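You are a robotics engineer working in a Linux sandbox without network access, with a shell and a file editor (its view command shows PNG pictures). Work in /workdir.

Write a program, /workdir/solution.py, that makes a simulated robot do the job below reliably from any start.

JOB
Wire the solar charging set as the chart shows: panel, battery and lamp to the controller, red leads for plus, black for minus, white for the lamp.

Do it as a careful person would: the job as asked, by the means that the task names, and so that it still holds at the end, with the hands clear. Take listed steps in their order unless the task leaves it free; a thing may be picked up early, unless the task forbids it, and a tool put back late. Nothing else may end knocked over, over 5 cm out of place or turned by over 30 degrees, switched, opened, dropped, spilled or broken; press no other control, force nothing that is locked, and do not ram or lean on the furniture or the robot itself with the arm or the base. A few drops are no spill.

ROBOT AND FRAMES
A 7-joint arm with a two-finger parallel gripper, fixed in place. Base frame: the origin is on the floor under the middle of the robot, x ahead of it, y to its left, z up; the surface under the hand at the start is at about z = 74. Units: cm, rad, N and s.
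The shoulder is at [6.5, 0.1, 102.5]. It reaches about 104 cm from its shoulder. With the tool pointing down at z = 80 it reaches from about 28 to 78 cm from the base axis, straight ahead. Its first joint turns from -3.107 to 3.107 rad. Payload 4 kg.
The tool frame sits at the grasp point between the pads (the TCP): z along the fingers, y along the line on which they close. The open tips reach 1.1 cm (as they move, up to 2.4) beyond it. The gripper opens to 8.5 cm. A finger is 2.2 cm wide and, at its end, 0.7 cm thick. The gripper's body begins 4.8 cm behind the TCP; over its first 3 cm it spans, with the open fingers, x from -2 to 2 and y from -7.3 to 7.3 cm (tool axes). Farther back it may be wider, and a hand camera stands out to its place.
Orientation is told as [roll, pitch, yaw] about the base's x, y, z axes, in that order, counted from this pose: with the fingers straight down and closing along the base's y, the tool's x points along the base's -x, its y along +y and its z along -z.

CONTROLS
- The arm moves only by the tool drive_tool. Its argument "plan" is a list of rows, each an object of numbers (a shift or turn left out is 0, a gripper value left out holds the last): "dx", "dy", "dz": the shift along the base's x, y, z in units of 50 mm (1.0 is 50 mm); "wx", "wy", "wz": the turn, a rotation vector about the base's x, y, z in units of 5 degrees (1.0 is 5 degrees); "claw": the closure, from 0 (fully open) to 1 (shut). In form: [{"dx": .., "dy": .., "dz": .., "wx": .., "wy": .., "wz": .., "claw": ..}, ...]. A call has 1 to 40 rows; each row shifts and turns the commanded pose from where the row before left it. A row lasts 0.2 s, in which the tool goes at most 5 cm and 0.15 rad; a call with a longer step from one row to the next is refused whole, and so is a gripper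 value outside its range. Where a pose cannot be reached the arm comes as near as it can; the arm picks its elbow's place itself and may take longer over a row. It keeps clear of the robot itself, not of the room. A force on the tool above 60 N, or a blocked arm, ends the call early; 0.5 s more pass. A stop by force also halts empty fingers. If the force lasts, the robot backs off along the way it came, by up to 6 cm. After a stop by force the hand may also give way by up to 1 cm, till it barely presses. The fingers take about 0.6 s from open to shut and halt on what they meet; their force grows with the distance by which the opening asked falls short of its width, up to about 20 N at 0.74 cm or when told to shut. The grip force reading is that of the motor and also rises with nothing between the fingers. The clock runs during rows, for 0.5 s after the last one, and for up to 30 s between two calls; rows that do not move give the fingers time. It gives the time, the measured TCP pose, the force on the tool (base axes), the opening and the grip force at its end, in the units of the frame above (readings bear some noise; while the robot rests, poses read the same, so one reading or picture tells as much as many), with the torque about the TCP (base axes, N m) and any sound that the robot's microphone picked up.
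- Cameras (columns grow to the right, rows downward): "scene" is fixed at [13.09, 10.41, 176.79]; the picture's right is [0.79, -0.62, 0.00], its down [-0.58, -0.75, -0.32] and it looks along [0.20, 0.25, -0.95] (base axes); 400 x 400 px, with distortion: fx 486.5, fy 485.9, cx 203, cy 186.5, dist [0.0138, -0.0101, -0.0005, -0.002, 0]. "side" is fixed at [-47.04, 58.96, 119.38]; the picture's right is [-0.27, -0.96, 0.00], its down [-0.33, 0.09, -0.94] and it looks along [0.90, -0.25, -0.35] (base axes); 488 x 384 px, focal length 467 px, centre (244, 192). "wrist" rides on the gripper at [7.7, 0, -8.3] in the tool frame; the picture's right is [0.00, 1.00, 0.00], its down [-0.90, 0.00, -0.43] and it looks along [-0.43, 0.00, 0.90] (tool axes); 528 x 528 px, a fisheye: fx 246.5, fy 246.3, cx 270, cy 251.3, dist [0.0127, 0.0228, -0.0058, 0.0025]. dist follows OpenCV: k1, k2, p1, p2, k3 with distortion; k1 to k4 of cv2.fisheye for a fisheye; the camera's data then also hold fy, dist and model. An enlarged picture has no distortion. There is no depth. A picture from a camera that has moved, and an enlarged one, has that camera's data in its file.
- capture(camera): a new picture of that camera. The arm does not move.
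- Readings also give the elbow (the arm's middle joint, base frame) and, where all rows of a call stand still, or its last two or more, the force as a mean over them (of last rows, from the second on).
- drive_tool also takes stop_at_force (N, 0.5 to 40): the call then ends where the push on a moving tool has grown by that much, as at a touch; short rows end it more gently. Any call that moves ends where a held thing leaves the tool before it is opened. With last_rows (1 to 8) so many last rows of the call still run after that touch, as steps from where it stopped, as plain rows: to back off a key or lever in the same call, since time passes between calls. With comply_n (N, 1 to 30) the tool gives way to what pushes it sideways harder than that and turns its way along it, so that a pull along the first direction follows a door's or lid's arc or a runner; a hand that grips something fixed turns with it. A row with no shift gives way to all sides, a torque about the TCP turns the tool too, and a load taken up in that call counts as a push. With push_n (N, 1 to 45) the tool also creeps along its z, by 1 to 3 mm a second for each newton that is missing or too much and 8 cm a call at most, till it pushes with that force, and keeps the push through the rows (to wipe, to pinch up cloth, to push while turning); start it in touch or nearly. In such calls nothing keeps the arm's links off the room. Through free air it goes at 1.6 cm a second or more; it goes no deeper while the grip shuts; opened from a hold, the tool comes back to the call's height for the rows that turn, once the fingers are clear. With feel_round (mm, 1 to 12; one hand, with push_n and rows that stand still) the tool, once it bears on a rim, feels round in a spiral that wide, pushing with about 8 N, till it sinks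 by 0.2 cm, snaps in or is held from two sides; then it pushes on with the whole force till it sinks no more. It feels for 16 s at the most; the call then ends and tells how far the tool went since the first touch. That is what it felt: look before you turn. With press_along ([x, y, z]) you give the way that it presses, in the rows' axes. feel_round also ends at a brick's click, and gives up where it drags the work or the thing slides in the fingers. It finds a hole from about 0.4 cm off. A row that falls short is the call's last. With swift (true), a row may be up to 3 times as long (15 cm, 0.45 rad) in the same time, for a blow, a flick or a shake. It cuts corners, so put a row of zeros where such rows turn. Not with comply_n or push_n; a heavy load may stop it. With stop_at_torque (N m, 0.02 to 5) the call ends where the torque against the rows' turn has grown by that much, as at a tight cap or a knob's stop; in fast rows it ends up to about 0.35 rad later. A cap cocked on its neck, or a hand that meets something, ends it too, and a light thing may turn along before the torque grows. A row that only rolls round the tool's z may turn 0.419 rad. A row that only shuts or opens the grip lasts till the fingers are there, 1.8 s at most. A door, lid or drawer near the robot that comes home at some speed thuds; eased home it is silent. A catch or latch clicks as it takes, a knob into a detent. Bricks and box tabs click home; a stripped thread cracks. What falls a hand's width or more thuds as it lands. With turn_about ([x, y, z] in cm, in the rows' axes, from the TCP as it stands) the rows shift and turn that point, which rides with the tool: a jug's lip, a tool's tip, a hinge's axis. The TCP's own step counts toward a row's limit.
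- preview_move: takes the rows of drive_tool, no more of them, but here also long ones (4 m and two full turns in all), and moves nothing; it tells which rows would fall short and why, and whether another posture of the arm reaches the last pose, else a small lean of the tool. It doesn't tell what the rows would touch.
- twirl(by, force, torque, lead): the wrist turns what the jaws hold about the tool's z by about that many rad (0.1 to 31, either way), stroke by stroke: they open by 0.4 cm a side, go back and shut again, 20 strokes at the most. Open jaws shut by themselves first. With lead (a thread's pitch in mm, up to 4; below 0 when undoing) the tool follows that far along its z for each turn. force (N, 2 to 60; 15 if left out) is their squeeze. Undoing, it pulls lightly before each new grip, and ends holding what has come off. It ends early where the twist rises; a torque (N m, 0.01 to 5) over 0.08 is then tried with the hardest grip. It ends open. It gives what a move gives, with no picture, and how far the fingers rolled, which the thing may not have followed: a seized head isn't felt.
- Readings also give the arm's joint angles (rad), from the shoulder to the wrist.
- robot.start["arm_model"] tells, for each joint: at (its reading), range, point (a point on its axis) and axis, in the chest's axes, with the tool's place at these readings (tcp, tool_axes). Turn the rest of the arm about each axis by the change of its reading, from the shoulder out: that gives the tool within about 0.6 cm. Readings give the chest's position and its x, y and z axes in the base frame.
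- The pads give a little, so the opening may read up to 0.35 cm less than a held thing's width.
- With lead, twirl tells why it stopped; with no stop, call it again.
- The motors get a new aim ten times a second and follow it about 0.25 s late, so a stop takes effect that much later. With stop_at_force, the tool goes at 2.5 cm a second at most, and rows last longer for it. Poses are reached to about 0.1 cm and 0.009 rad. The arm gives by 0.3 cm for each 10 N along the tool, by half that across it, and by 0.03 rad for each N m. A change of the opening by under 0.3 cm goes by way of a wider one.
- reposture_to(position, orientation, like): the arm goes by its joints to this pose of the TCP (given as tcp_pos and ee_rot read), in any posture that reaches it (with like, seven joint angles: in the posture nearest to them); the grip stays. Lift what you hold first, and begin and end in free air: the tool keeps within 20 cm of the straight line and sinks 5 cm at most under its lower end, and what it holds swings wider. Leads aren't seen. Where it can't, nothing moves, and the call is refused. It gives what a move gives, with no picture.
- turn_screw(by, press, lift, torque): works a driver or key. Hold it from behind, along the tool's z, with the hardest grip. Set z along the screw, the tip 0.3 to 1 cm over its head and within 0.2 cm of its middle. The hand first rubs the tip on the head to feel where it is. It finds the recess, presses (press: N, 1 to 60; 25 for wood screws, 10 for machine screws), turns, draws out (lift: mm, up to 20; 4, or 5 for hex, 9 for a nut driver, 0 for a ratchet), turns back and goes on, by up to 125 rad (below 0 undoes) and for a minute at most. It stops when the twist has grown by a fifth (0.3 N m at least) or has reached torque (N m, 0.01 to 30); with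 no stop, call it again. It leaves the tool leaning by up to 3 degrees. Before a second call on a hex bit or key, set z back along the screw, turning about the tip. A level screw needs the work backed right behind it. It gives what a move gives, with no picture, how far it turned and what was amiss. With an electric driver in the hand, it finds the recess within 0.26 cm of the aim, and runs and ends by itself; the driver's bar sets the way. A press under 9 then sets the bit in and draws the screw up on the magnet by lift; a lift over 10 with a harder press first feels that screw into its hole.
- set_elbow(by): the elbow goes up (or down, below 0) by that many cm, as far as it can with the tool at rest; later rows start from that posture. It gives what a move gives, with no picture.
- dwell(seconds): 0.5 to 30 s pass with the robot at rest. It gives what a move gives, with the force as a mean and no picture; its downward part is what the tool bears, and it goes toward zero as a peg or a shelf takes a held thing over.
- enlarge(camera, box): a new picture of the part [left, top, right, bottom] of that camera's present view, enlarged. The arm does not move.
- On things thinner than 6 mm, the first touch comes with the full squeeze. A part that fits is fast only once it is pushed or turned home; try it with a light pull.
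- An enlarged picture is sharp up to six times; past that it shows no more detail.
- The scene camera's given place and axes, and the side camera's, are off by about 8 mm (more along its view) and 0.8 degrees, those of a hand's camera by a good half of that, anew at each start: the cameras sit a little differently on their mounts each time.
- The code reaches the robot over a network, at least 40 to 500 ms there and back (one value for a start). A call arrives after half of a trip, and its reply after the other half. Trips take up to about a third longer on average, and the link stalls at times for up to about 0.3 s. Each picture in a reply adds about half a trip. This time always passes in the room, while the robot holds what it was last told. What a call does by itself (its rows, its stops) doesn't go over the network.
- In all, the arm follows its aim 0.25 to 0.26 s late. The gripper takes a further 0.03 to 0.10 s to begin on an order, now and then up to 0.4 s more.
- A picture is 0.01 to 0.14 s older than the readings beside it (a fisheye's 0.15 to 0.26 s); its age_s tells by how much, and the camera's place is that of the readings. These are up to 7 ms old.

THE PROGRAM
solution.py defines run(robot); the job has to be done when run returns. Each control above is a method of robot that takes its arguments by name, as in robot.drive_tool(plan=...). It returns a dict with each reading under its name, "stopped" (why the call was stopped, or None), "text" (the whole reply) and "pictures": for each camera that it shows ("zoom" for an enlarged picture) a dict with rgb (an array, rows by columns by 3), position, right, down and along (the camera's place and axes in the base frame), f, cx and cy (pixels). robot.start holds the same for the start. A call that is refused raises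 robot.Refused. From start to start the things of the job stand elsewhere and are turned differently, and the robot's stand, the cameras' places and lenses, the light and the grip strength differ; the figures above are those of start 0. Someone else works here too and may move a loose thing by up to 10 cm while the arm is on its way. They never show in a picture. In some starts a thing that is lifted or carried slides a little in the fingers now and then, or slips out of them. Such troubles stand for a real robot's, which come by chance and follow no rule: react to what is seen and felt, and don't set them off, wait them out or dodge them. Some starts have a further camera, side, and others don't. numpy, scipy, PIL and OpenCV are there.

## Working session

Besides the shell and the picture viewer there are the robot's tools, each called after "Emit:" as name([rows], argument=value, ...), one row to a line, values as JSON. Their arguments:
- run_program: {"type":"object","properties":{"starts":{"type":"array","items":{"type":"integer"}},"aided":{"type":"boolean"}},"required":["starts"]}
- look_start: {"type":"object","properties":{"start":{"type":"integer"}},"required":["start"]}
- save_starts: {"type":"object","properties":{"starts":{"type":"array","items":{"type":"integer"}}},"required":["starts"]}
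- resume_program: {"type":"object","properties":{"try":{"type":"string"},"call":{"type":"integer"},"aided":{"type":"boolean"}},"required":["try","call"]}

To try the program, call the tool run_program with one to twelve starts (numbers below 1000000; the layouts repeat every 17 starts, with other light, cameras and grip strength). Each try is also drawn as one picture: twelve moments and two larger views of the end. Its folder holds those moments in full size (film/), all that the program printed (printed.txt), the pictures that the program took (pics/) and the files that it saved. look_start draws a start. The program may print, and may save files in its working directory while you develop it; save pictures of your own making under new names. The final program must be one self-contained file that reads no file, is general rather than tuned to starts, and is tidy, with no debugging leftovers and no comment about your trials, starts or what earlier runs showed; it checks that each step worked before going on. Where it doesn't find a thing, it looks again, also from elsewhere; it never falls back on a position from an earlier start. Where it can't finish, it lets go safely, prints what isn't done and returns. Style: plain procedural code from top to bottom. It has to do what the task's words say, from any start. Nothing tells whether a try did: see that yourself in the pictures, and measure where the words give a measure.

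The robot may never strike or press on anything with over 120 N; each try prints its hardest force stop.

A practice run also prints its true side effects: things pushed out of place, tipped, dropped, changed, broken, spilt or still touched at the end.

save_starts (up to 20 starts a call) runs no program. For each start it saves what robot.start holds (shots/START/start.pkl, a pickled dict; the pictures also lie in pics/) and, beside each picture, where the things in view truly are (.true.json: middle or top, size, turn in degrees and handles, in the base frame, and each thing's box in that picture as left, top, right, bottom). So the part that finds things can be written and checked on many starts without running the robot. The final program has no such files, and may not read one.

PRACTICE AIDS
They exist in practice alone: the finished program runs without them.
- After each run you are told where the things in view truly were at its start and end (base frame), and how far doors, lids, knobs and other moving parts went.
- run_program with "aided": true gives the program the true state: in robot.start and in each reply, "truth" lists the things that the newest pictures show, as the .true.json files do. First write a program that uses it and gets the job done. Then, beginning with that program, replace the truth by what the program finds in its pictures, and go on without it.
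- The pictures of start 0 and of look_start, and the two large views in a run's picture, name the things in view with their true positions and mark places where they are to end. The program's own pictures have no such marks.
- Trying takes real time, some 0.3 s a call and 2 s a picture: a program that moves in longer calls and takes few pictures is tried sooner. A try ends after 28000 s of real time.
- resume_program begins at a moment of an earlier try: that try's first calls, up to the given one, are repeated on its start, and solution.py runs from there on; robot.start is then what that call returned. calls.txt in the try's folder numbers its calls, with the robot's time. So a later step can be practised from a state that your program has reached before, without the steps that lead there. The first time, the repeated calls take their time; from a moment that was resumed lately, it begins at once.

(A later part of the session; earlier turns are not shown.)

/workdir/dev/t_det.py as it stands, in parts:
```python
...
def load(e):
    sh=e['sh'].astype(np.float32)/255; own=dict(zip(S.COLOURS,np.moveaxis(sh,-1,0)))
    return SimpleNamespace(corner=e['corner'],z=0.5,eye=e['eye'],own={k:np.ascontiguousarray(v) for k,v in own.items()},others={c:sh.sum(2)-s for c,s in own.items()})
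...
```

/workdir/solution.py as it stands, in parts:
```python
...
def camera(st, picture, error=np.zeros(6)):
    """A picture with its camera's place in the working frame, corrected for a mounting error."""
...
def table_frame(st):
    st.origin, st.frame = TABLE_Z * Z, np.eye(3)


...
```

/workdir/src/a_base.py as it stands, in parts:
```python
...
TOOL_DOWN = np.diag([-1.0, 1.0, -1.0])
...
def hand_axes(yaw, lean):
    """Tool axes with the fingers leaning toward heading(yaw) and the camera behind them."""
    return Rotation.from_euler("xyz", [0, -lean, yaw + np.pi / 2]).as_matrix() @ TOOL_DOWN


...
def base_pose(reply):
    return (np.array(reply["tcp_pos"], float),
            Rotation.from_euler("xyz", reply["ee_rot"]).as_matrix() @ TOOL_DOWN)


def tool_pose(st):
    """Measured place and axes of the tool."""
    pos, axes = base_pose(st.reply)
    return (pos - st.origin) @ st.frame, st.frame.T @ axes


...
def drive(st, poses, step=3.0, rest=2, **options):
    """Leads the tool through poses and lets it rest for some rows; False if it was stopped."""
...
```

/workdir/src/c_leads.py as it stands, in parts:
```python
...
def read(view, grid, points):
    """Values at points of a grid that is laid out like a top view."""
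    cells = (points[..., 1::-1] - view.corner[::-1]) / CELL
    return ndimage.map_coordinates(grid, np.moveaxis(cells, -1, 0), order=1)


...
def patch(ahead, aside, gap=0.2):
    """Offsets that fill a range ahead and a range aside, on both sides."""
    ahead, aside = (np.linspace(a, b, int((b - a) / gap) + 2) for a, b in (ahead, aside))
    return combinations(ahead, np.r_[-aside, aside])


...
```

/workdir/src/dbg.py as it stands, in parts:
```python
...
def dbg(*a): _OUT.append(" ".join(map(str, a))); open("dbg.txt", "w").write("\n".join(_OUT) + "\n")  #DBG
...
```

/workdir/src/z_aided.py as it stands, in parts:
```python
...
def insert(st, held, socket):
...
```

View /workdir/runs/016_start6/film.png

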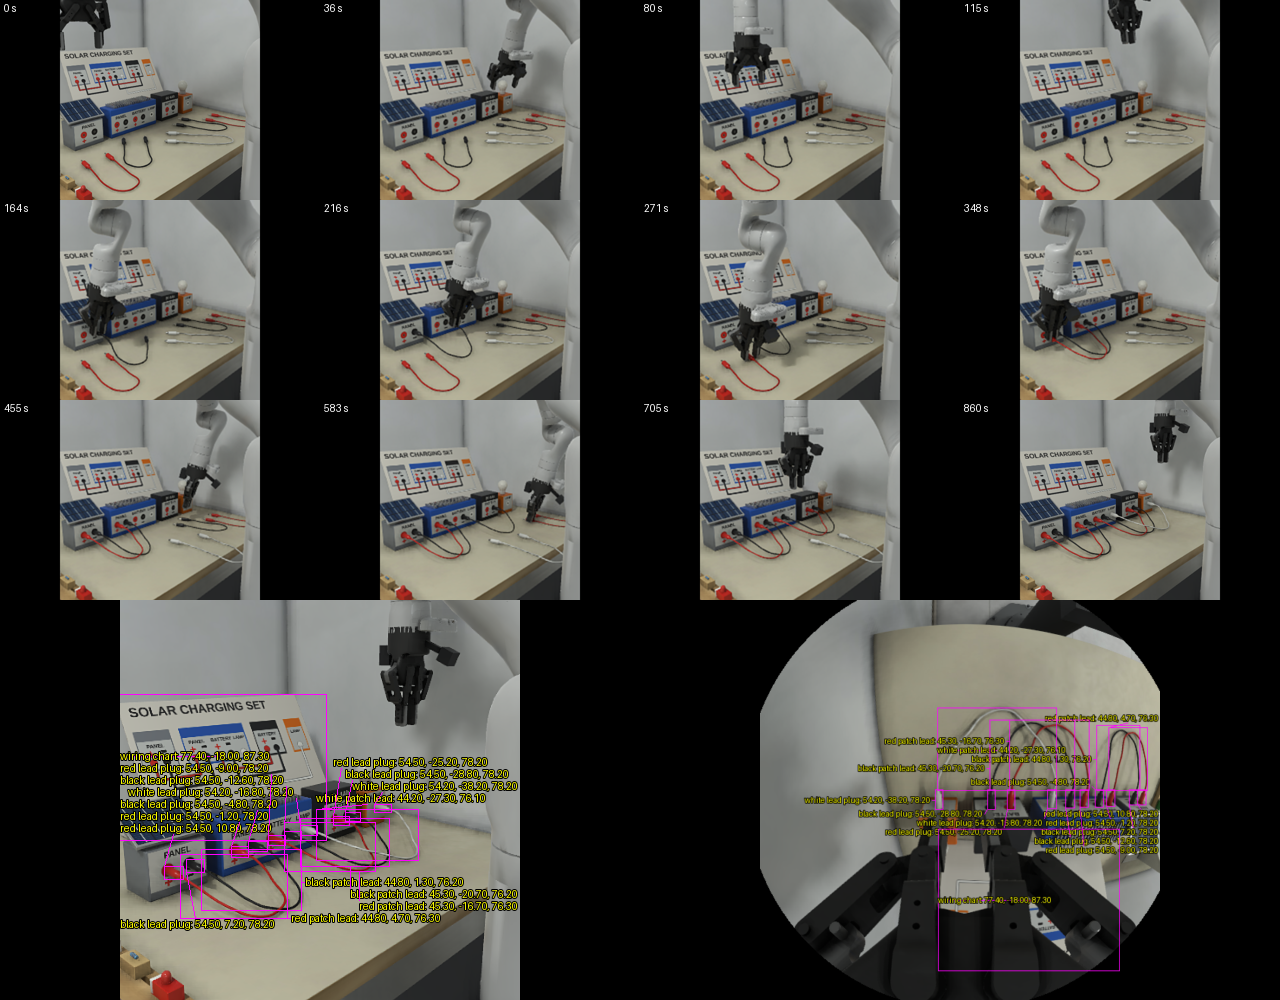

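```bash
cd /workdir/runs/016_start8; sed -n 112,152p dbg.txt | grep -v claw | sed -E 's/err \[[^]]*\] F \[[^]]*\]//; s/\{[^}]*\}//' | cut -c1-200; cd /workdir; python3 - <<'E'
import pickle
s=pickle.load(open('shots/8/start.pkl','rb'))
import pprint
pprint.pprint(s['arm_model'],width=200)
print({k:v for k,v in s.items() if k not in('pictures','arm_model','text','truth')})
for i in range(17):
    s=pickle.load(open(f'shots/{i}/start.pkl','rb'))
    print(i,s['tcp_pos'],s['ee_rot'],s['joint angles'],s['chest position'],s['arm_model']['joints'][0]['point'] if 'joints' in s['arm_model'] else '')
E
```

```text
touch 0.08
take: opening 1.19
  t=358 [-16.03  -4.69   6.32] yaw 0  1.19   [] [1.1, 0.8, 1.0, 2.0, 2.0, -0.6, 0.6]
  t=361 [-16.06  -2.73   6.3 ] yaw 0  1.19  stopped in row 13: FORCE  [] [1.1, 0.8, 1.0, 1.9, 2.0, -0.7, 0.6]
  t=364 [-16.1   -2.15   6.3 ] yaw 0  1.19  stopped in row 11: FORCE  ['heard: snap'] [1.0, 0.9, 1.0, 1.9, 2.1, -0.7, 0.6]
push: first 0.52 gap -0.04 heard 'heard: snap'
  t=365 [-16.12  -2.18   6.27] yaw 0  1.19  stopped in row 4: FORCE a [] [1.0, 0.9, 1.0, 1.9, 2.0, -0.7, 0.6]
pull: moved 0.03
  t=368 [-16.07  -2.83   8.78] yaw 0  2.41   [] [1.1, 0.8, 1.1, 1.9, 2.1, -0.7, 0.5]
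  t=383 [  4.31 -11.39  32.9 ] yaw -0  2.41   [] [0.7, 0.5, 1.3, 1.5, 2.7, -1.7, 0.6]
  t=393 [ 4.95 -4.8  18.91] yaw -0  2.41   [] [0.6, 0.7, 1.2, 1.7, 2.5, -1.2, 0.7]
grip [  4.86 -12.36   0.36] f1.45 cost 0.2/0.6 behind 0.2 lean 0.3 w 2.4 at [  5.  -12.6   0.4] to [  1.  -17.6   0. ]
  t=402 [  5.11 -13.24   8.01] yaw 20  2.41   [] [0.4, 0.5, 0.8, 2.3, 1.9, -0.6, 1.8]
  t=404 [  5.16 -13.1    7.93] yaw 20  2.41   [] [0.4, 0.5, 0.8, 2.3, 1.9, -0.6, 1.8]
  t=406 [  5.21 -13.21   3.81] yaw 20  2.41   [] [0.3, 0.6, 0.7, 2.4, 1.6, -0.5, 2.1]
  t=408 [  5.22 -13.14   2.62] yaw 20  2.41  stopped in row 8: FORCE a [] [0.3, 0.7, 0.7, 2.4, 1.5, -0.5, 2.2]
  t=410 [  5.19 -13.1    2.74] yaw 20  2.41   [] [0.3, 0.7, 0.7, 2.4, 1.5, -0.5, 2.2]
touch 0.03
take: opening 1.25
  t=416 [  0.95 -17.82   3.83] yaw 0  1.18   [] [0.0, 0.5, 0.0, 2.5, 0.1, -0.2, 3.0]
  t=417 [  0.88 -17.85   3.51] yaw 0  1.18   [] [0.0, 0.5, 0.0, 2.5, 0.1, -0.2, 3.0]
  t=419 [  0.86 -17.76   2.86] yaw 1  1.18   [] [0.0, 0.6, 0.0, 2.5, 0.1, -0.2, 3.0]
  t=420 [  0.84 -17.75   2.95] yaw 1  1.18   [] [0.0, 0.6, 0.0, 2.5, 0.1, -0.2, 3.0]
touch 0.27
  t=423 [  0.97 -18.41   5.38] yaw 0  2.39   [] [0.0, 0.5, 0.0, 2.5, 0.1, -0.1, 3.0]
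  t=436 [  4.29 -11.47  32.76] yaw 0  2.39   [] [-0.5, 0.4, -0.6, 1.4, 0.2, 1.6, 3.0]
  t=449 [11.27 -2.5  18.71] yaw 0  2.39   [] [-0.7, 0.7, -0.8, 1.5, 0.5, 1.2, 2.9]
grip [ 11.2  -10.08   0.31] f1.45 cost 0.4/1.1 behind 0.2 lean 0.3 w 2.4 at [ 11.3 -10.3   0.3] to [ 10.3 -21.3   0. ]
preview would fall short: row 2 (row 2: joint 4 at its end (1 is at the shoulder); short by 1.1 cm and 0.035 rad; no clear posture reaches the last pose from here; it does with the tool turned by [-0.
grip [ 11.2  -10.08   0.31] f1.45 cost 0.4/1.2 behind 0.2 lean 0.3 w 2.4 at [ 11.3 -10.3   0.3] to [ 11.3 -21.3   0.5]
  t=460 [ 11.5  -10.77   7.91] yaw 18  2.35   [] [-1.1, 0.8, -1.1, 2.2, 1.2, 0.7, 2.7]
  t=463 [ 11.46 -10.89   3.65] yaw 18  2.35   [] [-1.1, 0.9, -1.0, 2.2, 1.4, 0.6, 2.5]
  t=465 [ 11.55 -10.83   2.63] yaw 18  2.41  stopped in row 7: FORCE a [] [-1.0, 0.9, -1.0, 2.2, 1.4, 0.5, 2.5]
  t=466 [ 11.56 -10.82   2.74] yaw 18  2.41   [] [-1.0, 0.9, -1.0, 2.2, 1.4, 0.5, 2.5]
touch 0.04
{'at': [-1.00967, 0.07383, 0.02409, 1.65824, -0.00192, 1.409, -2.10731],
 'axis': [[0.0, 0.0, 1.0], [0.8467, 0.5321, 0.0], [-0.0392, 0.0625, -0.9973], [0.8592, 0.5116, -0.0018], [-0.5047, 0.8482, 0.1606], [0.8594, 0.5114, 0.0001], [-0.0003, 0.0004, 1.0]],
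 'point': [[6.0, 0.0, -12.84], [5.54, -0.29, 0.0], [5.83, -1.94, 20.98], [7.2, -2.93, 41.96], [18.27, -20.28, 38.61], [23.63, -29.26, 36.91], [23.65, -29.25, 20.16]],
 'range': [[-3.05433, 3.05433], [-2.19911, 2.19911], [-3.05433, 3.05433], [0.03491, 2.53073], [-3.05433, 3.05433], [-2.04204, 2.04204], [-3.05433, 3.05433]],
 'slides': [False, False, False, False, False, False, False],
 'tcp': [23.66, -29.26, 5.96],
 'tool_axes': [[-1.0, -0.0002, -0.0003], [-0.0002, 1.0, -0.0004], [0.0003, -0.0004, -1.0]]}
{'stopped': None, 'time_s': 0.0, 'tcp_pos': [23.68, -29.23, 108.44], 'ee_rot': [0.0, 0.0, 0.0], 'contact_force': [0.3, 0.2, 0.6], 'wrist_torque': [-0.03, 0.02, -0.02], 'opening': 8.5, 'grip_force': 0.0, 'joint angles': [-1.011, 0.073, 0.024, 1.658, -0.002, 1.408, -2.107], 'elbow': [7.2, -2.99, 144.06], 'chest position': [0.01, 0.01, 102.47], 'chest axes': [[1.0, 0.0004, 0.0], [-0.0004, 1.0, 0.0], [0.0, 0.0, 1.0]]}
0 [0.65, 37.61, 107.28] [0.0, 0.0, 0.0] [1.681, 0.169, -0.033, 1.585, 0.005, 1.386, 1.426] [0.0, -0.0, 102.47] 
1 [25.54, 38.16, 106.16] [0.0, 0.0, 0.0] [1.061, 0.29, -0.045, 1.464, 0.014, 1.388, 2.035] [-0.01, 0.0, 102.46] 
2 [4.68, 37.32, 113.26] [0.0, 0.0, 0.0] [1.59, 0.141, -0.016, 1.428, 0.002, 1.573, 1.536] [-0.01, 0.01, 102.49] 
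3 [47.39, -12.75, 104.41] [0.0, 0.0, 0.0] [0.305, 0.379, 0.881, 1.518, -0.295, 1.384, -2.545] [-0.01, 0.01, 102.48] 
4 [45.7, 4.93, 110.06] [0.0, 0.0, 0.0] [-0.723, 0.613, -1.543, 1.419, 0.618, 1.677, 2.402] [0.0, 0.01, 102.47] 
5 [35.84, 28.81, 109.15] [0.0, 0.0, 0.0] [0.709, 0.248, -0.075, 1.426, 0.019, 1.468, 2.358] [-0.01, 0.02, 102.49] 
6 [42.7, 17.09, 105.0] [0.0, 0.0, 0.0] [-0.024, 0.295, -0.613, 1.555, 0.173, 1.346, 2.536] [-0.02, 0.01, 102.49] 
7 [12.56, 44.7, 106.01] [0.0, 0.0, 0.0] [1.424, 0.342, 0.005, 1.393, -0.002, 1.407, 1.721] [-0.0, 0.01, 102.47] 
8 [23.68, -29.23, 108.44] [0.0, 0.0, 0.0] [-1.011, 0.073, 0.024, 1.658, -0.002, 1.408, -2.107] [0.01, 0.01, 102.47] 
9 [20.26, 41.26, 105.05] [0.0, 0.0, 0.0] [1.213, 0.312, -0.031, 1.466, 0.01, 1.361, 1.897] [0.0, -0.01, 102.46] 
10 [35.46, 28.22, 105.66] [0.0, 0.0, 0.0] [0.66, 0.248, -0.131, 1.541, 0.033, 1.356, 2.347] [-0.0, -0.01, 102.48] 
11 [42.16, 23.6, 112.62] [0.0, 0.0, 0.0] [0.356, 0.302, -0.321, 1.257, 0.094, 1.597, 2.48] [-0.02, 0.02, 102.49] 
12 [39.64, 23.33, 111.7] [0.0, 0.0, 0.0] [0.452, 0.237, -0.204, 1.363, 0.047, 1.546, 2.491] [-0.01, -0.01, 102.48] 
13 [15.84, 43.17, 107.76] [0.0, 0.0, 0.0] [1.368, 0.314, 0.037, 1.375, -0.012, 1.45, 1.808] [0.0, 0.02, 102.49] 
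14 [43.17, 15.88, 104.84] [0.0, 0.0, 0.0] [-0.052, 0.293, -0.606, 1.562, 0.169, 1.34, 2.569] [-0.0, -0.02, 102.47] 
15 [43.01, 33.18, 108.28] [0.0, 0.0, 0.0] [0.712, 0.45, -0.026, 1.155, 0.012, 1.534, 2.405] [-0.01, -0.01, 102.49] 
16 [18.55, 38.23, 111.43] [0.0, 0.0, 0.0] [1.283, 0.209, 0.042, 1.4, -0.009, 1.531, 1.901] [0.0, 0.0, 102.49] 
```

```bash
cd /workdir; ls shots | sort -n | tr '\n' ' '; cat > dev/t_flip.py <<'E'
import pickle, numpy as np, sys
sys.path.insert(0,'/workdir')
from scipy.spatial.transform import Rotation
import solution as S
from types import SimpleNamespace
np.set_printoptions(precision=1,suppress=True,linewidth=200)
def fk(s,q):
    m=s['arm_model']
    pts=[np.array(p,float) for p in m['point']]+[np.array(m['tcp'],float)]
    axes=np.array(m['tool_axes'],float).T
    for i in range(6,-1,-1):
        R=Rotation.from_rotvec((q[i]-m['at'][i])*np.array(m['axis'][i])).as_matrix()
        p=np.array(m['point'][i])
        for k in range(i+1,8): pts[k]=p+R@(pts[k]-p)
        axes=R@axes
    return np.array(pts)+s['chest position'],axes
if __name__=='__main__':
  import glob,os
  for d in sorted(glob.glob('shots/*/start.pkl'),key=lambda p:int(p.split('/')[1])):
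    s=pickle.load(open(d,'rb'))
    st=SimpleNamespace(); S.table_frame(st)
    cams=[S.camera(st,p) for p in s['pictures'].values()]
    patches=sorted(sum(map(S.blue_patches,cams),[]),key=lambda p:-p[0])
    print(d.split('/')[1],len(cams),[(int(a),np.round(np.degrees(np.arctan2(m[1],m[0]-6))).item(),int(np.hypot(*m[:2]))) for a,m,_ in patches[:5]])
E
python3 dev/t_flip.py
```

```text
0 1 2 3 4 5 6 7 8 9 10 11 12 13 14 15 16 0 3 [(59, 56.0, 66), (52, 56.0, 62), (51, 55.0, 65), (8, 105.0, 69)]
1 3 [(73, 50.0, 76), (45, 49.0, 72), (33, 44.0, 73), (12, 78.0, 87)]
2 3 [(71, 51.0, 70), (52, 51.0, 70), (36, 51.0, 66), (8, 99.0, 69)]
3 3 [(69, 42.0, 66), (48, 40.0, 63), (40, 38.0, 68), (9, 74.0, 76)]
4 3 [(71, 50.0, 76), (46, 50.0, 72), (40, 50.0, 75)]
5 3 [(66, 47.0, 78), (43, 49.0, 70), (41, 52.0, 73)]
6 3 [(69, -7.0, 64), (45, -8.0, 58), (39, -11.0, 58), (8, 40.0, 77)]
7 3 [(64, 43.0, 75), (56, 42.0, 75), (31, 35.0, 81), (20, 78.0, 87), (13, 55.0, 81)]
8 3 [(51, -1.0, 60), (45, 2.0, 58), (20, 11.0, 59), (11, 39.0, 79)]
9 3 [(65, 52.0, 73), (52, 52.0, 69), (38, 54.0, 66), (12, 82.0, 87)]
10 3 [(74, 51.0, 68), (60, 51.0, 69), (51, 49.0, 72), (22, 63.0, 79), (21, 61.0, 78)]
11 3 [(62, 60.0, 67), (62, 60.0, 63), (48, 60.0, 63)]
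12 3 [(63, 49.0, 68), (54, 51.0, 67), (44, 48.0, 72)]
13 3 [(67, 49.0, 74), (61, 50.0, 75), (45, 50.0, 72), (14, 96.0, 75), (12, 96.0, 73)]
14 3 [(66, 46.0, 75), (55, 45.0, 76), (44, 47.0, 72)]
15 3 [(55, 50.0, 62), (51, 50.0, 65), (42, 51.0, 61), (12, 65.0, 68), (10, 62.0, 66)]
16 3 [(55, 46.0, 79), (51, 51.0, 75), (39, 47.0, 74), (12, 96.0, 72), (11, 101.0, 75)]
```

```bash
cd /workdir; python3 - <<'E'
import re,glob,numpy as np
rows=[]
for f in sorted(glob.glob('runs/01[126]_start*/dbg.txt')):
    t=open(f).read()
    m=re.search(r'origin \[\s*([-\d.]+)\s+([-\d.]+)\s+([-\d.]+)\] ([-\d.]+)',t)
    if not m: continue
    o=np.array(m.groups()[:2],float); a=np.radians(float(m.group(4)))
    F=np.array([[np.cos(a),-np.sin(a)],[np.sin(a),np.cos(a)]])
    sh=(np.array([6,0])-o)@F
    best=None
    for l in t[m.end():].split('\n'):
        k=re.match(r'\s+t=(\d+) \[\s*([-\d.]+)\s+([-\d.]+)\s+([-\d.]+)\s*\] yaw (-?\d+).*\[([-\d., ]+)\]$',l)
        if not k: continue
        q=np.array(eval(k.group(6)))
        if q[5]>0: break
        if best is None or q[3]>best[1][3] or (q[3]==best[1][3] and q[5]>best[1][5]): best=(k.groups()[1:5],q)
    print(f.split('/')[1],np.round(sh,1),best)
E
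```

```text
011_start0 [  8.7 -56.2] (('-2.61', '-9.02', '2.72', '-11'), array([ 1.5,  0.8,  0.6,  2. ,  2.3, -0.3,  0.3]))
011_start1 [  4.8 -66.2] (('-10.17', '-9.76', '2.59', '24'), array([ 1.3,  0.9,  0.4,  1.7,  2.4, -0.5,  0.8]))
011_start2 [  4.8 -61.3] (('25.39', '-19.15', '3.56', '-18'), array([ 0.7,  0.7,  0.5,  2.1,  2. , -0.4,  1.2]))
012_start10 [  4.8 -61.2] (('0.57', '-16.16', '3.44', '28'), array([ 1.1,  0.7,  0.4,  2.1,  2. , -0.4,  1.6]))
012_start12 [  4.5 -61.2] (('10.91', '-19.28', '3.56', '59'), array([ 0.7,  0.7,  0.4,  2. ,  2.2, -0.6,  2.2]))
012_start13 [  5.6 -66.3] (('9.84', '-9.24', '3.7', '0'), array([ 1.1,  0.9,  0.6,  1.7,  2.2, -0.6,  0.9]))
012_start16 [  5.8 -66.3] (('2.9', '-17.6', '3.48', '-18'), array([ 1.3,  0.8,  0.6,  2. ,  2.3, -0.4,  0.3]))
012_start4 [  5.9 -66.2] (('8.78', '-12.', '3.59', '10'), array([ 1.1,  0.8,  0.6,  1.8,  2.1, -0.6,  1.2]))
012_start5 [  5.2 -66.3] (('-1.02', '-14.7', '3.47', '-22'), array([ 1.4,  0.8,  0.7,  1.9,  2.3, -0.5,  0.1]))
012_start6 [ -9.2 -49.4] (('-19.17', '-11.81', '3.57', '-7'), array([-2. , -1.3, -1.5,  2.3,  1.6, -1.3,  1. ]))
012_start8 [  1.  -49.6] (('0.91', '-11.67', '8.07', '8'), array([-2.4, -0.8, -1.9,  2.3,  1.8, -0.9,  1.6]))
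012_start9 [ 10.6 -61.2] (('10.46', '-18.58', '2.72', '-7'), array([ 1. ,  0.6,  0.2,  2.2,  2.2, -0.1,  0.8]))
016_start10 [  4.1 -61.2] (('7.46', '-21.96', '7.87', '0'), array([ 1.4,  0.7,  1.1,  2.3,  1.8, -0.7,  1.4]))
016_start12 [  4.5 -61.2] (('-0.25', '-17.61', '3.62', '-0'), array([ 1.3,  0.7,  0.5,  2.2,  2. , -0.3,  1. ]))
016_start13 [  5.5 -66.3] (('5.02', '-20.3', '3.73', '-0'), array([ 1.4,  0.8,  0.9,  2.1,  1.8, -0.6,  1.2]))
016_start14 [ -0.  -66.3] (('5.4', '-20.76', '3.79', '0'), array([ 1. ,  0.7,  0.6,  2.1,  1.9, -0.4,  1.3]))
016_start15 [  5.  -56.3] (('1.79', '-18.96', '5.45', '-0'), array([ 1.7,  0.7,  1.1,  2.4,  1.6, -0.6,  1.4]))
016_start16 [  5.2 -66.3] (('2.41', '-21.98', '2.82', '-0'), array([ 1.2,  0.7,  0.5,  2.2,  1.8, -0.3,  1.2]))
016_start2 [  5.8 -61.3] (('0.74', '-22.05', '2.71', '42'), array([ 0.8,  0.6,  0.1,  2.2,  2. , -0.2,  1.9]))
016_start5 [  5.3 -66.3] (('7.7', '-21.03', '3.83', '-0'), array([ 1.3,  0.8,  0.8,  2.1,  1.8, -0.6,  1.3]))
016_start6 [ -8.9 -49.4] (('1.3', '-17.98', '7.96', '15'), array([-0.1,  0.4,  0.5,  2.4,  1.9, -0.4,  1.9]))
016_start8 [  1.1 -49.6] (('0.97', '-18.41', '5.38', '0'), array([ 0. ,  0.5,  0. ,  2.5,  0.1, -0.1,  3. ]))
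016_start9 [ 10.4 -61.2] (('16.58', '-28.93', '2.53', '16'), array([ 1.2,  0.8,  0.9,  2.3,  2.1, -0.6,  1.6]))
```

```bash
cd /workdir; cp solution.py dev/solution_v016.py; cat > dev/t_path.py <<'E'
from t_flip import *
def path(q0,b):
    return [q0,[b,0,0,2.1,0,1.05,0],[b,0,0,2.1,2.6,-1.05,0],[b+0.7,0.55,1.4,1.6,2.6,-1.5,0.6]]
for i in (0,3,4,8,15):
    s=pickle.load(open(f'../shots/{i}/start.pkl','rb'))
    b={0:.98,3:.73,4:.87,8:0,15:.87}[i]
    P=np.array(path(s['joint angles'],b),float)
    print('start',i)
    for a,c in zip(P,P[1:]):
        n=int(np.ceil(abs(c-a).max()/0.7))
        for q in np.linspace(a,c,n+1)[1:]:
            pts,ax=fk(s,q)
            R=Rotation.from_rotvec([0,0,-b]).as_matrix()
            f=lambda p:R@(p-[6,0,0])+[6,0,0]
            print('  ',q,'tcp',f(pts[7]),'elbow',f(pts[3]),'cam',f(pts[7]+ax@[9,0,-8.3]))
E
cd dev; python3 t_path.py | head -60
```

```text
start 0
   [ 1.4  0.1 -0.   1.8  0.   1.3  1. ] tcp [ 36.6  16.3 104.1] elbow [ 10.5   1.6 144.3] cam [ 37.8  25.3 112.4]
   [ 1.2  0.1 -0.   1.9  0.   1.2  0.5] tcp [ 36.    7.6 100.9] elbow [  8.4   0.  144.5] cam [ 42.8  13.5 109.1]
   [1.  0.  0.  2.1 0.  1.1 0. ] tcp [32.9  0.1 97.7] elbow [  6.   -0.5 144.6] cam [ 41.9   0.1 105.9]
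   [1.  0.  0.  2.1 0.7 0.5 0. ] tcp [ 50.   -9.3 104.5] elbow [  6.   -0.5 144.6] cam [ 52.5  -2.  114. ]
   [1.  0.  0.  2.1 1.3 0.  0. ] tcp [ 59.8   0.1 113. ] elbow [  6.   -0.5 144.6] cam [ 53.9   8.8 119.3]
   [ 1.   0.   0.   2.1  2.  -0.5  0. ] tcp [ 53.3  14.5 110.2] elbow [  6.   -0.5 144.6] cam [ 42.6  17.9 114.9]
   [ 1.   0.   0.   2.1  2.6 -1.1  0. ] tcp [ 34.8  13.9 101. ] elbow [  6.   -0.5 144.6] cam [ 25.7  12.5 109.1]
   [ 1.3  0.3  0.7  1.9  2.6 -1.3  0.3] tcp [42.4  3.6 99.2] elbow [ 17.3   3.4 142.9] cam [ 33.9   2.7 107.9]
   [ 1.7  0.6  1.4  1.6  2.6 -1.5  0.6] tcp [ 46.2  -6.1 103.2] elbow [ 23.9  13.7 138. ] cam [ 37.6  -5.1 111.8]
start 3
   [ 0.4  0.3  0.7  1.7 -0.2  1.3 -1.9] tcp [ 33.9 -27.7 102. ] elbow [ 17.3  -4.4 142.8] cam [ 25.  -30.  110.1]
   [ 0.5  0.2  0.4  1.8 -0.1  1.2 -1.3] tcp [ 36.5 -17.5 100.4] elbow [ 13.9  -2.3 143.7] cam [ 33.  -26.4 108. ]
   [ 0.6  0.1  0.2  2.  -0.1  1.1 -0.6] tcp [36.  -7.8 99. ] elbow [ 10.   -1.  144.3] cam [ 41.1 -15.8 106.8]
   [0.7 0.  0.  2.1 0.  1.1 0. ] tcp [32.9  0.1 97.7] elbow [  6.   -0.5 144.6] cam [ 42.    0.1 106. ]
   [0.7 0.  0.  2.1 0.7 0.5 0. ] tcp [ 50.   -9.3 104.5] elbow [  6.   -0.5 144.6] cam [ 52.5  -2.  114. ]
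   [0.7 0.  0.  2.1 1.3 0.  0. ] tcp [ 59.8   0.1 113. ] elbow [  6.   -0.5 144.6] cam [ 53.9   8.8 119.3]
   [ 0.7  0.   0.   2.1  2.  -0.5  0. ] tcp [ 53.3  14.5 110.2] elbow [  6.   -0.5 144.6] cam [ 42.6  17.9 114.9]
   [ 0.7  0.   0.   2.1  2.6 -1.1  0. ] tcp [ 34.8  13.9 101. ] elbow [  6.   -0.5 144.6] cam [ 25.7  12.5 109.1]
   [ 1.1  0.3  0.7  1.9  2.6 -1.3  0.3] tcp [42.5  3.6 99.2] elbow [ 17.3   3.4 142.9] cam [ 33.9   2.8 107.9]
   [ 1.4  0.6  1.4  1.6  2.6 -1.5  0.6] tcp [ 46.2  -6.1 103.2] elbow [ 23.9  13.7 138. ] cam [ 37.6  -5.1 111.8]
start 4
   [-0.3  0.5 -1.2  1.6  0.5  1.5  1.8] tcp [ 38.2 -17.5 104. ] elbow [ 11.8 -17.2 140.4] cam [ 37.2  -8.4 112.2]
   [ 0.1  0.3 -0.8  1.8  0.3  1.4  1.2] tcp [ 37.2 -10.  100.3] elbow [ 14.1  -9.3 142.7] cam [ 41.3  -0.8 107.2]
   [ 0.5  0.2 -0.4  1.9  0.2  1.2  0.6] tcp [35.  -4.5 98.5] elbow [ 11.5  -2.9 144.1] cam [ 43.1   1.6 105.3]
   [0.9 0.  0.  2.1 0.  1.1 0. ] tcp [32.9  0.1 97.7] elbow [  6.   -0.5 144.6] cam [ 42.    0.1 106. ]
   [0.9 0.  0.  2.1 0.7 0.5 0. ] tcp [ 50.   -9.3 104.5] elbow [  6.   -0.5 144.6] cam [ 52.5  -2.  114. ]
   [0.9 0.  0.  2.1 1.3 0.  0. ] tcp [ 59.9   0.1 113. ] elbow [  6.   -0.5 144.6] cam [ 53.9   8.8 119.3]
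   [ 0.9  0.   0.   2.1  2.  -0.5  0. ] tcp [ 53.4  14.5 110.2] elbow [  6.   -0.5 144.6] cam [ 42.6  17.9 114.9]
   [ 0.9  0.   0.   2.1  2.6 -1.1  0. ] tcp [ 34.8  13.9 101. ] elbow [  6.   -0.5 144.6] cam [ 25.7  12.5 109.1]
   [ 1.2  0.3  0.7  1.9  2.6 -1.3  0.3] tcp [42.5  3.6 99.2] elbow [ 17.3   3.4 142.9] cam [ 33.9   2.8 107.9]
   [ 1.6  0.6  1.4  1.6  2.6 -1.5  0.6] tcp [ 46.3  -6.1 103.2] elbow [ 23.9  13.7 138. ] cam [ 37.6  -5.1 111.8]
start 8
   [-0.8  0.1  0.   1.8 -0.   1.3 -1.6] tcp [ 29.5 -22.8 105.7] elbow [  7.3  -2.  144.5] cam [ 23.1 -29.2 114. ]
   [-0.5  0.   0.   1.9 -0.   1.2 -1.1] tcp [ 33.1 -15.2 102.9] elbow [  7.1  -1.2 144.5] cam [ 33.1 -24.2 111.2]
   [-0.3  0.   0.   2.  -0.   1.1 -0.5] tcp [ 34.2  -7.3 100.3] elbow [  6.6  -0.7 144.5] cam [ 40.6 -13.7 108.5]
   [0.  0.  0.  2.1 0.  1.1 0. ] tcp [32.9  0.1 97.7] elbow [  6.   -0.5 144.5] cam [ 41.9   0.1 105.9]
   [0.  0.  0.  2.1 0.7 0.5 0. ] tcp [ 50.   -9.3 104.5] elbow [  6.   -0.5 144.5] cam [ 52.5  -2.  114. ]
   [0.  0.  0.  2.1 1.3 0.  0. ] tcp [ 59.8   0.1 113. ] elbow [  6.   -0.5 144.5] cam [ 53.9   8.8 119.3]
   [ 0.   0.   0.   2.1  2.  -0.5  0. ] tcp [ 53.4  14.5 110.2] elbow [  6.   -0.5 144.5] cam [ 42.6  17.9 114.9]
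   [ 0.   0.   0.   2.1  2.6 -1.1  0. ] tcp [ 34.8  13.9 101. ] elbow [  6.   -0.5 144.5] cam [ 25.7  12.5 109.1]
   [ 0.3  0.3  0.7  1.9  2.6 -1.3  0.3] tcp [42.5  3.6 99.2] elbow [ 17.4   3.4 142.9] cam [ 33.9   2.8 107.9]
   [ 0.7  0.6  1.4  1.6  2.6 -1.5  0.6] tcp [ 46.3  -6.1 103.2] elbow [ 23.9  13.7 138. ] cam [ 37.6  -5.1 111.8]
start 15
   [ 0.8  0.3 -0.   1.4  0.   1.4  1.8] tcp [ 50.7  -4.6 106.3] elbow [ 19.7  -2.2 142.2] cam [ 49.5   4.3 114.6]
   [ 0.8  0.2 -0.   1.6  0.   1.3  1.2] tcp [ 45.4  -2.7 103.8] elbow [ 15.3  -1.3 143.5] cam [ 49.2   5.5 112.1]
   [ 0.8  0.1 -0.   1.9  0.   1.2  0.6] tcp [ 39.4  -1.  101. ] elbow [ 10.7  -0.7 144.3] cam [ 47.    3.8 109.2]
   [0.9 0.  0.  2.1 0.  1.1 0. ] tcp [32.9  0.1 97.8] elbow [  6.   -0.5 144.6] cam [ 41.9   0.1 106. ]
   [0.9 0.  0.  2.1 0.7 0.5 0. ] tcp [ 50.   -9.3 104.5] elbow [  6.   -0.5 144.6] cam [ 52.5  -2.  114.1]
   [0.9 0.  0.  2.1 1.3 0.  0. ] tcp [ 59.8   0.1 113.1] elbow [  6.   -0.5 144.6] cam [ 53.9   8.8 119.3]
   [ 0.9  0.   0.   2.1  2.  -0.5  0. ] tcp [ 53.3  14.5 110.2] elbow [  6.   -0.5 144.6] cam [ 42.5  17.9 114.9]
   [ 0.9  0.   0.   2.1  2.6 -1.1  0. ] tcp [ 34.8  13.9 101.1] elbow [  6.   -0.5 144.6] cam [ 25.7  12.5 109.1]
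   [ 1.2  0.3  0.7  1.9  2.6 -1.3  0.3] tcp [42.4  3.6 99.3] elbow [ 17.3   3.4 142.9] cam [ 33.9   2.8 107.9]
   [ 1.6  0.6  1.4  1.6  2.6 -1.5  0.6] tcp [ 46.2  -6.1 103.2] elbow [ 23.9  13.7 138. ] cam [ 37.6  -5.1 111.8]
```

```bash
cd /workdir; cat > src/z_flip.py <<'E'


def joint_pose(st, joints):
    """Place and axes of the tool in the base frame at these joint angles."""
    start = st.robot.start
    model = start["arm_model"]
    pos, axes = np.array(model["tcp"], float), np.array(model["tool_axes"], float).T
    for angle, at, point, axis in list(zip(joints, model["at"], model["point"], model["axis"]))[::-1]:
        turn = Rotation.from_rotvec((angle - at) * np.array(axis)).as_matrix()
        pos, axes = point + turn @ (pos - point), turn @ axes
    return pos + start["chest position"], axes


def by_joints(st, goal):
    here = np.array(st.reply["joint angles"])
    for joints in np.linspace(here, goal, int(abs(goal - here).max() / 0.7) + 2)[1:]:
        pos, axes = joint_pose(st, joints)
        angles = Rotation.from_matrix(axes @ TOOL_DOWN).as_euler("xyz")
        try:
            st.reply = st.robot.reposture_to(position=pos.tolist(), orientation=angles.tolist(), like=joints.tolist())
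        except st.robot.Refused as e:
            dbg("refused", np.round(joints, 2), str(e)[:200])
            continue
        st.aim = base_pose(st.reply)
        dbg("t=%.1f" % st.reply["time_s"], np.round(joints, 2), np.round(np.array(st.reply["joint angles"]) - joints, 2), st.reply["stopped"])


def flip(st, b):
    for goal in ([b, 0, 0, 2.1, 0, 1.05, 0], [b, 0, 0, 2.1, 2.6, -1.05, 0], [b + 0.7, 0.55, 1.4, 1.6, 2.6, -1.5, 0.6]):
        by_joints(st, np.array(goal))


def run(robot):
    pos, axes = base_pose(robot.start)
    st = SimpleNamespace(robot=robot, reply=robot.start, aim=(pos, axes), origin=pos, frame=axes,
                         cam_error=np.zeros(6), heard="", failures=[], table=0.2)
    table_frame(st)
    cams = [camera(st, picture) for picture in st.robot.start["pictures"].values()]
    g = sorted(sum(map(blue_patches, cams), []), key=lambda patch: -patch[0])[0][1]
    b = np.arctan2(g[1], g[0] - 6)
    flip(st, b)
    if abs(b) > 0.3:
        return
    st.origin, st.frame = np.array([55.57, 1.11, 74]), Rotation.from_rotvec(-np.pi / 2 * Z).as_matrix()
    def go(x, y, z, yaw, lean):
        drive(st, [(np.array([x, y, z], float), hand_axes(yaw, lean))], step=1.0)
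        p, a = base_pose(st.reply)
        w = p - 31 * a[:, 2]
        dbg((x, y, z, yaw, lean), "w %.1f" % np.hypot(w[0] - 6, w[1]), np.round(st.reply["joint angles"], 2), "el", st.reply["elbow"], "err %.1f" % np.linalg.norm(tool_pose(st)[0] - [x, y, z]), st.reply["stopped"])
    def elbow(by):
        st.reply = robot.set_elbow(by=by)
        dbg("elbow", by, "t=%.1f" % st.reply["time_s"], np.round(st.reply["joint angles"], 2), st.reply["elbow"], st.reply["text"][:150].replace("\n", "|"))
    if robot.start["tcp_pos"][1] < 0:
        go(4, -11, 32, 0, -0.15); go(4, -11, 13, 0, 0.26); go(4, -11, 6, 0, 0.26)
        elbow(-10)
        for y in (-12, -13, -14, -15, -16, -17): go(2, y, 6, 0, 0.26)
        elbow(-10)
        for y in (-17, -18, -15, -10, -7): go(2, y, 6, 0, 0.26)
        for y in (-10, -14, -18, -20, -22, -24, -18): go(2, y, 6, 0, 0.0)
        elbow(-10)
        for y in (-20, -22, -24, -18): go(2, y, 6, 0, 0.0)
        go(4, -11, 32, 0, -0.15)
    else:
        go(4, -11, 32, 0, -0.15); go(4, -11, 13, 0, 0.26); go(4, -11, 6, 0, 0.26)
        for y in (-12, -13, -14, -15, -16): go(2, y, 6, 0, 0.26)
        for x in (-4, -10, -16, -22, -16, -10, -4, 2, 8, 14, 20, 14, 8, 2): go(x, -12, 6, 0, 0.26)
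        for yaw in (0.5, 1.0, 1.5, 0.5, -0.5, -1.0, -1.5, -0.5, 0): go(2, -12, 6, yaw, 0.26)
        for yaw in (0.5, 1.0, 1.5, 1.9, 0.5, -0.5, -1.0, -1.5, -1.9, -0.5, 0): go(2, -20, 6, yaw, 0.0)
        go(4, -11, 32, 0, -0.15)
E
cat src/a_base.py src/b_set.py src/c_leads.py src/dbg.py src/z_flip.py > solution.py
```

```text
(no output)
```

Emit:
run_program(starts=[8,6,0,4], aided=true)

```text
start 8: the program ran to its end; ended at 85 s after 40 calls; force stops 0; side effects: none; picture: runs/017_start8/film.png
truly, at the start (base frame, cm): red patch lead middle [36.4, 19.7, 74.3]; red lead plug middle [46.5, 23.2, 74.6], turned -89.0 degrees; red lead plug middle [46.6, 16.4, 74.6], turned -89.0 degrees; black patch lead middle [41.3, 4.1, 74.3]; black lead plug middle [49.4, 11.1, 74.6], turned -68.0 degrees; black lead plug middle [52.0, 4.8, 74.6], turned -68.0 degrees; white patch lead middle [33.5, -10.4, 74.2]; white lead plug middle [43.1, -3.8, 74.6], turned -70.0 degrees; white lead plug middle [45.5, -10.2, 74.6], turned -70.0 degrees; black patch lead middle [31.3, -21.4, 74.3]; black lead plug middle [38.3, -13.3, 74.6], turned -60.0 degrees; black lead plug middle [41.8, -19.1, 74.6], turned -59.0 degrees; red patch lead middle [41.0, -21.9, 74.3]; red lead plug middle [50.1, -15.4, 74.6], turned -99.0 degrees; red lead plug middle [49.1, -22.1, 74.6], turned -99.0 degrees
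truly, at the end (base frame, cm): red patch lead middle [36.4, 19.7, 74.3]; red lead plug middle [46.5, 23.2, 74.6], turned -89.0 degrees; red lead plug middle [46.6, 16.4, 74.6], turned -89.0 degrees; black patch lead middle [41.3, 4.1, 74.3]; black lead plug middle [49.4, 11.1, 74.6], turned -68.0 degrees; black lead plug middle [52.0, 4.8, 74.6], turned -68.0 degrees; white patch lead middle [33.5, -10.4, 74.2]; white lead plug middle [43.1, -3.8, 74.6], turned -70.0 degrees; white lead plug middle [45.5, -10.2, 74.6], turned -70.0 degrees; black patch lead middle [31.3, -21.4, 74.3]; black lead plug middle [38.3, -13.3, 74.6], turned -60.0 degrees; black lead plug middle [41.8, -19.1, 74.6], turned -59.0 degrees; red patch lead middle [41.0, -21.9, 74.3]; red lead plug middle [50.1, -15.4, 74.6], turned -99.0 degrees; red lead plug middle [49.1, -22.1, 74.6], turned -99.0 degrees; wiring chart middle [76.4, -10.2, 87.3], turned -91.0 degrees

start 6: the program ran to its end; ended at 130 s after 54 calls; force stops 0; side effects: none; picture: runs/017_start6/film.png
truly, at the start (base frame, cm): red patch lead middle [35.1, 14.4, 74.3]; red lead plug middle [45.6, 16.5, 74.6], turned -97.0 degrees; red lead plug middle [44.8, 9.7, 74.6], turned -97.0 degrees; black patch lead middle [40.1, 3.7, 74.3]; black lead plug middle [50.3, 0.4, 74.6], turned -127.0 degrees; black lead plug middle [46.2, -5.1, 74.6], turned -127.0 degrees; white patch lead middle [32.7, -19.5, 74.3]; white lead plug middle [39.2, -9.6, 74.6], turned -50.0 degrees; white lead plug middle [43.6, -14.8, 74.6], turned -50.0 degrees; black patch lead middle [39.1, -29.7, 74.3]; black lead plug middle [47.1, -22.5, 74.6], turned -66.0 degrees; black lead plug middle [49.8, -28.8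, 74.6], turned -66.0 degrees; red patch lead middle [33.6, -40.4, 74.3]; red lead plug middle [42.6, -34.6, 74.6], turned -75.0 degrees; red lead plug middle [44.3, -41.2, 74.6], turned -75.0 degrees; link block middle [44.5, 25.1, 75.9], turned -90.0 degrees
truly, at the end (base frame, cm): red patch lead middle [35.1, 14.4, 74.3]; red lead plug middle [45.6, 16.5, 74.6], turned -97.0 degrees; red lead plug middle [44.8, 9.7, 74.6], turned -97.0 degrees; black patch lead middle [40.1, 3.7, 74.3]; black lead plug middle [50.3, 0.4, 74.6], turned -127.0 degrees; black lead plug middle [46.2, -5.1, 74.6], turned -127.0 degrees; white patch lead middle [32.7, -19.5, 74.3]; white lead plug middle [39.2, -9.6, 74.6], turned -50.0 degrees; white lead plug middle [43.6, -14.8, 74.6], turned -50.0 degrees; black patch lead middle [39.1, -29.7, 74.3]; black lead plug middle [47.1, -22.5, 74.6], turned -66.0 degrees; black lead plug middle [49.8, -28.8, 74.6], turned -66.0 degrees; red patch lead middle [33.6, -40.4, 74.3]; red lead plug middle [42.6, -34.6, 74.6], turned -75.0 degrees; red lead plug middle [44.3, -41.2, 74.6], turned -75.0 degrees; link block middle [44.5, 25.1, 75.9], turned -90.0 degrees

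start 0: the program ran to its end; ended at 24 s after 9 calls; force stops 0; side effects: none; picture: runs/017_start0/film.png
truly, at the start (base frame, cm): red patch lead middle [11.8, 46.9, 74.3]; red lead plug middle [17.9, 55.7, 74.6], turned -53.0 degrees; red lead plug middle [21.9, 50.3, 74.6], turned -53.0 degrees; black patch lead middle [25.7, 33.3, 74.3]; black lead plug middle [32.2, 41.8, 74.6], turned -56.0 degrees; black lead plug middle [36.0, 36.2, 74.6], turned -56.0 degrees; white patch lead middle [28.9, 28.8, 74.3]; white lead plug middle [34.6, 39.2, 74.6], turned -45.0 degrees; white lead plug middle [39.3, 34.4, 74.6], turned -45.0 degrees; black patch lead middle [39.5, 19.4, 74.4]; black lead plug middle [42.0, 29.7, 74.6], turned -31.0 degrees; black lead plug middle [47.7, 26.3, 74.6], turned -35.0 degrees; red patch lead middle [46.3, 16.9, 74.3]; red lead plug middle [53.8, 24.6, 74.6], turned -62.0 degrees; red lead plug middle [56.8, 18.5, 74.6], turned -63.0 degrees; red lamp block middle [-2.5, 54.2, 76.3], turned -45.0 degrees
truly, at the end (base frame, cm): red patch lead middle [11.8, 46.9, 74.3]; red lead plug middle [17.9, 55.7, 74.6], turned -53.0 degrees; red lead plug middle [21.9, 50.3, 74.6], turned -53.0 degrees; black patch lead middle [25.7, 33.3, 74.3]; black lead plug middle [32.2, 41.8, 74.6], turned -56.0 degrees; black lead plug middle [36.0, 36.2, 74.6], turned -56.0 degrees; white patch lead middle [28.9, 28.8, 74.3]; white lead plug middle [34.6, 39.2, 74.6], turned -45.0 degrees; white lead plug middle [39.3, 34.4, 74.6], turned -45.0 degrees; black patch lead middle [39.5, 19.4, 74.4]; black lead plug middle [42.0, 29.7, 74.6], turned -31.0 degrees; black lead plug middle [47.7, 26.3, 74.6], turned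 -35.0 degrees; red patch lead middle [46.3, 16.9, 74.3]; red lead plug middle [53.8, 24.6, 74.6], turned -62.0 degrees; red lead plug middle [56.8, 18.5, 74.6], turned -63.0 degrees; wiring chart middle [48.2, 66.0, 87.3], turned -48.0 degrees

start 4: the program ran to its end; ended at 32 s after 11 calls; force stops 0; side effects: none; picture: runs/017_start4/film.png
truly, at the start (base frame, cm): red patch lead middle [21.9, 57.4, 74.3]; red lead plug middle [27.3, 66.6, 74.6], turned -49.0 degrees; red lead plug middle [31.8, 61.5, 74.6], turned -49.0 degrees; black patch lead middle [26.4, 43.6, 74.3]; black lead plug middle [34.6, 50.5, 74.6], turned -69.0 degrees; black lead plug middle [37.0, 44.2, 74.6], turned -69.0 degrees; white patch lead middle [38.4, 28.9, 74.3]; white lead plug middle [41.2, 40.4, 74.6], turned -31.0 degrees; white lead plug middle [47.1, 36.9, 74.6], turned -31.0 degrees; black patch lead middle [47.5, 20.3, 74.4]; black lead plug middle [51.6, 30.2, 74.6], turned -40.0 degrees; black lead plug middle [56.7, 25.5, 74.6], turned -43.0 degrees; red patch lead middle [51.3, 14.1, 74.4]; red lead plug middle [59.3, 20.8, 74.6], turned -69.0 degrees; red lead plug middle [61.9, 15.6, 74.6], turned -64.0 degrees
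truly, at the end (base frame, cm): red patch lead middle [21.9, 57.4, 74.3]; red lead plug middle [27.3, 66.6, 74.6], turned -49.0 degrees; red lead plug middle [31.8, 61.5, 74.6], turned -49.0 degrees; black patch lead middle [26.4, 43.6, 74.3]; black lead plug middle [34.6, 50.5, 74.6], turned -69.0 degrees; black lead plug middle [37.0, 44.2, 74.6], turned -69.0 degrees; white patch lead middle [38.4, 28.9, 74.3]; white lead plug middle [41.2, 40.4, 74.6], turned -31.0 degrees; white lead plug middle [47.1, 36.9, 74.6], turned -31.0 degrees; black patch lead middle [47.5, 20.3, 74.4]; black lead plug middle [51.6, 30.2, 74.6], turned -40.0 degrees; black lead plug middle [56.7, 25.5, 74.6], turned -43.0 degrees; red patch lead middle [51.3, 14.1, 74.4]; red lead plug middle [59.3, 20.8, 74.6], turned -69.0 degrees; red lead plug middle [61.9, 15.6, 74.6], turned -64.0 degrees
```

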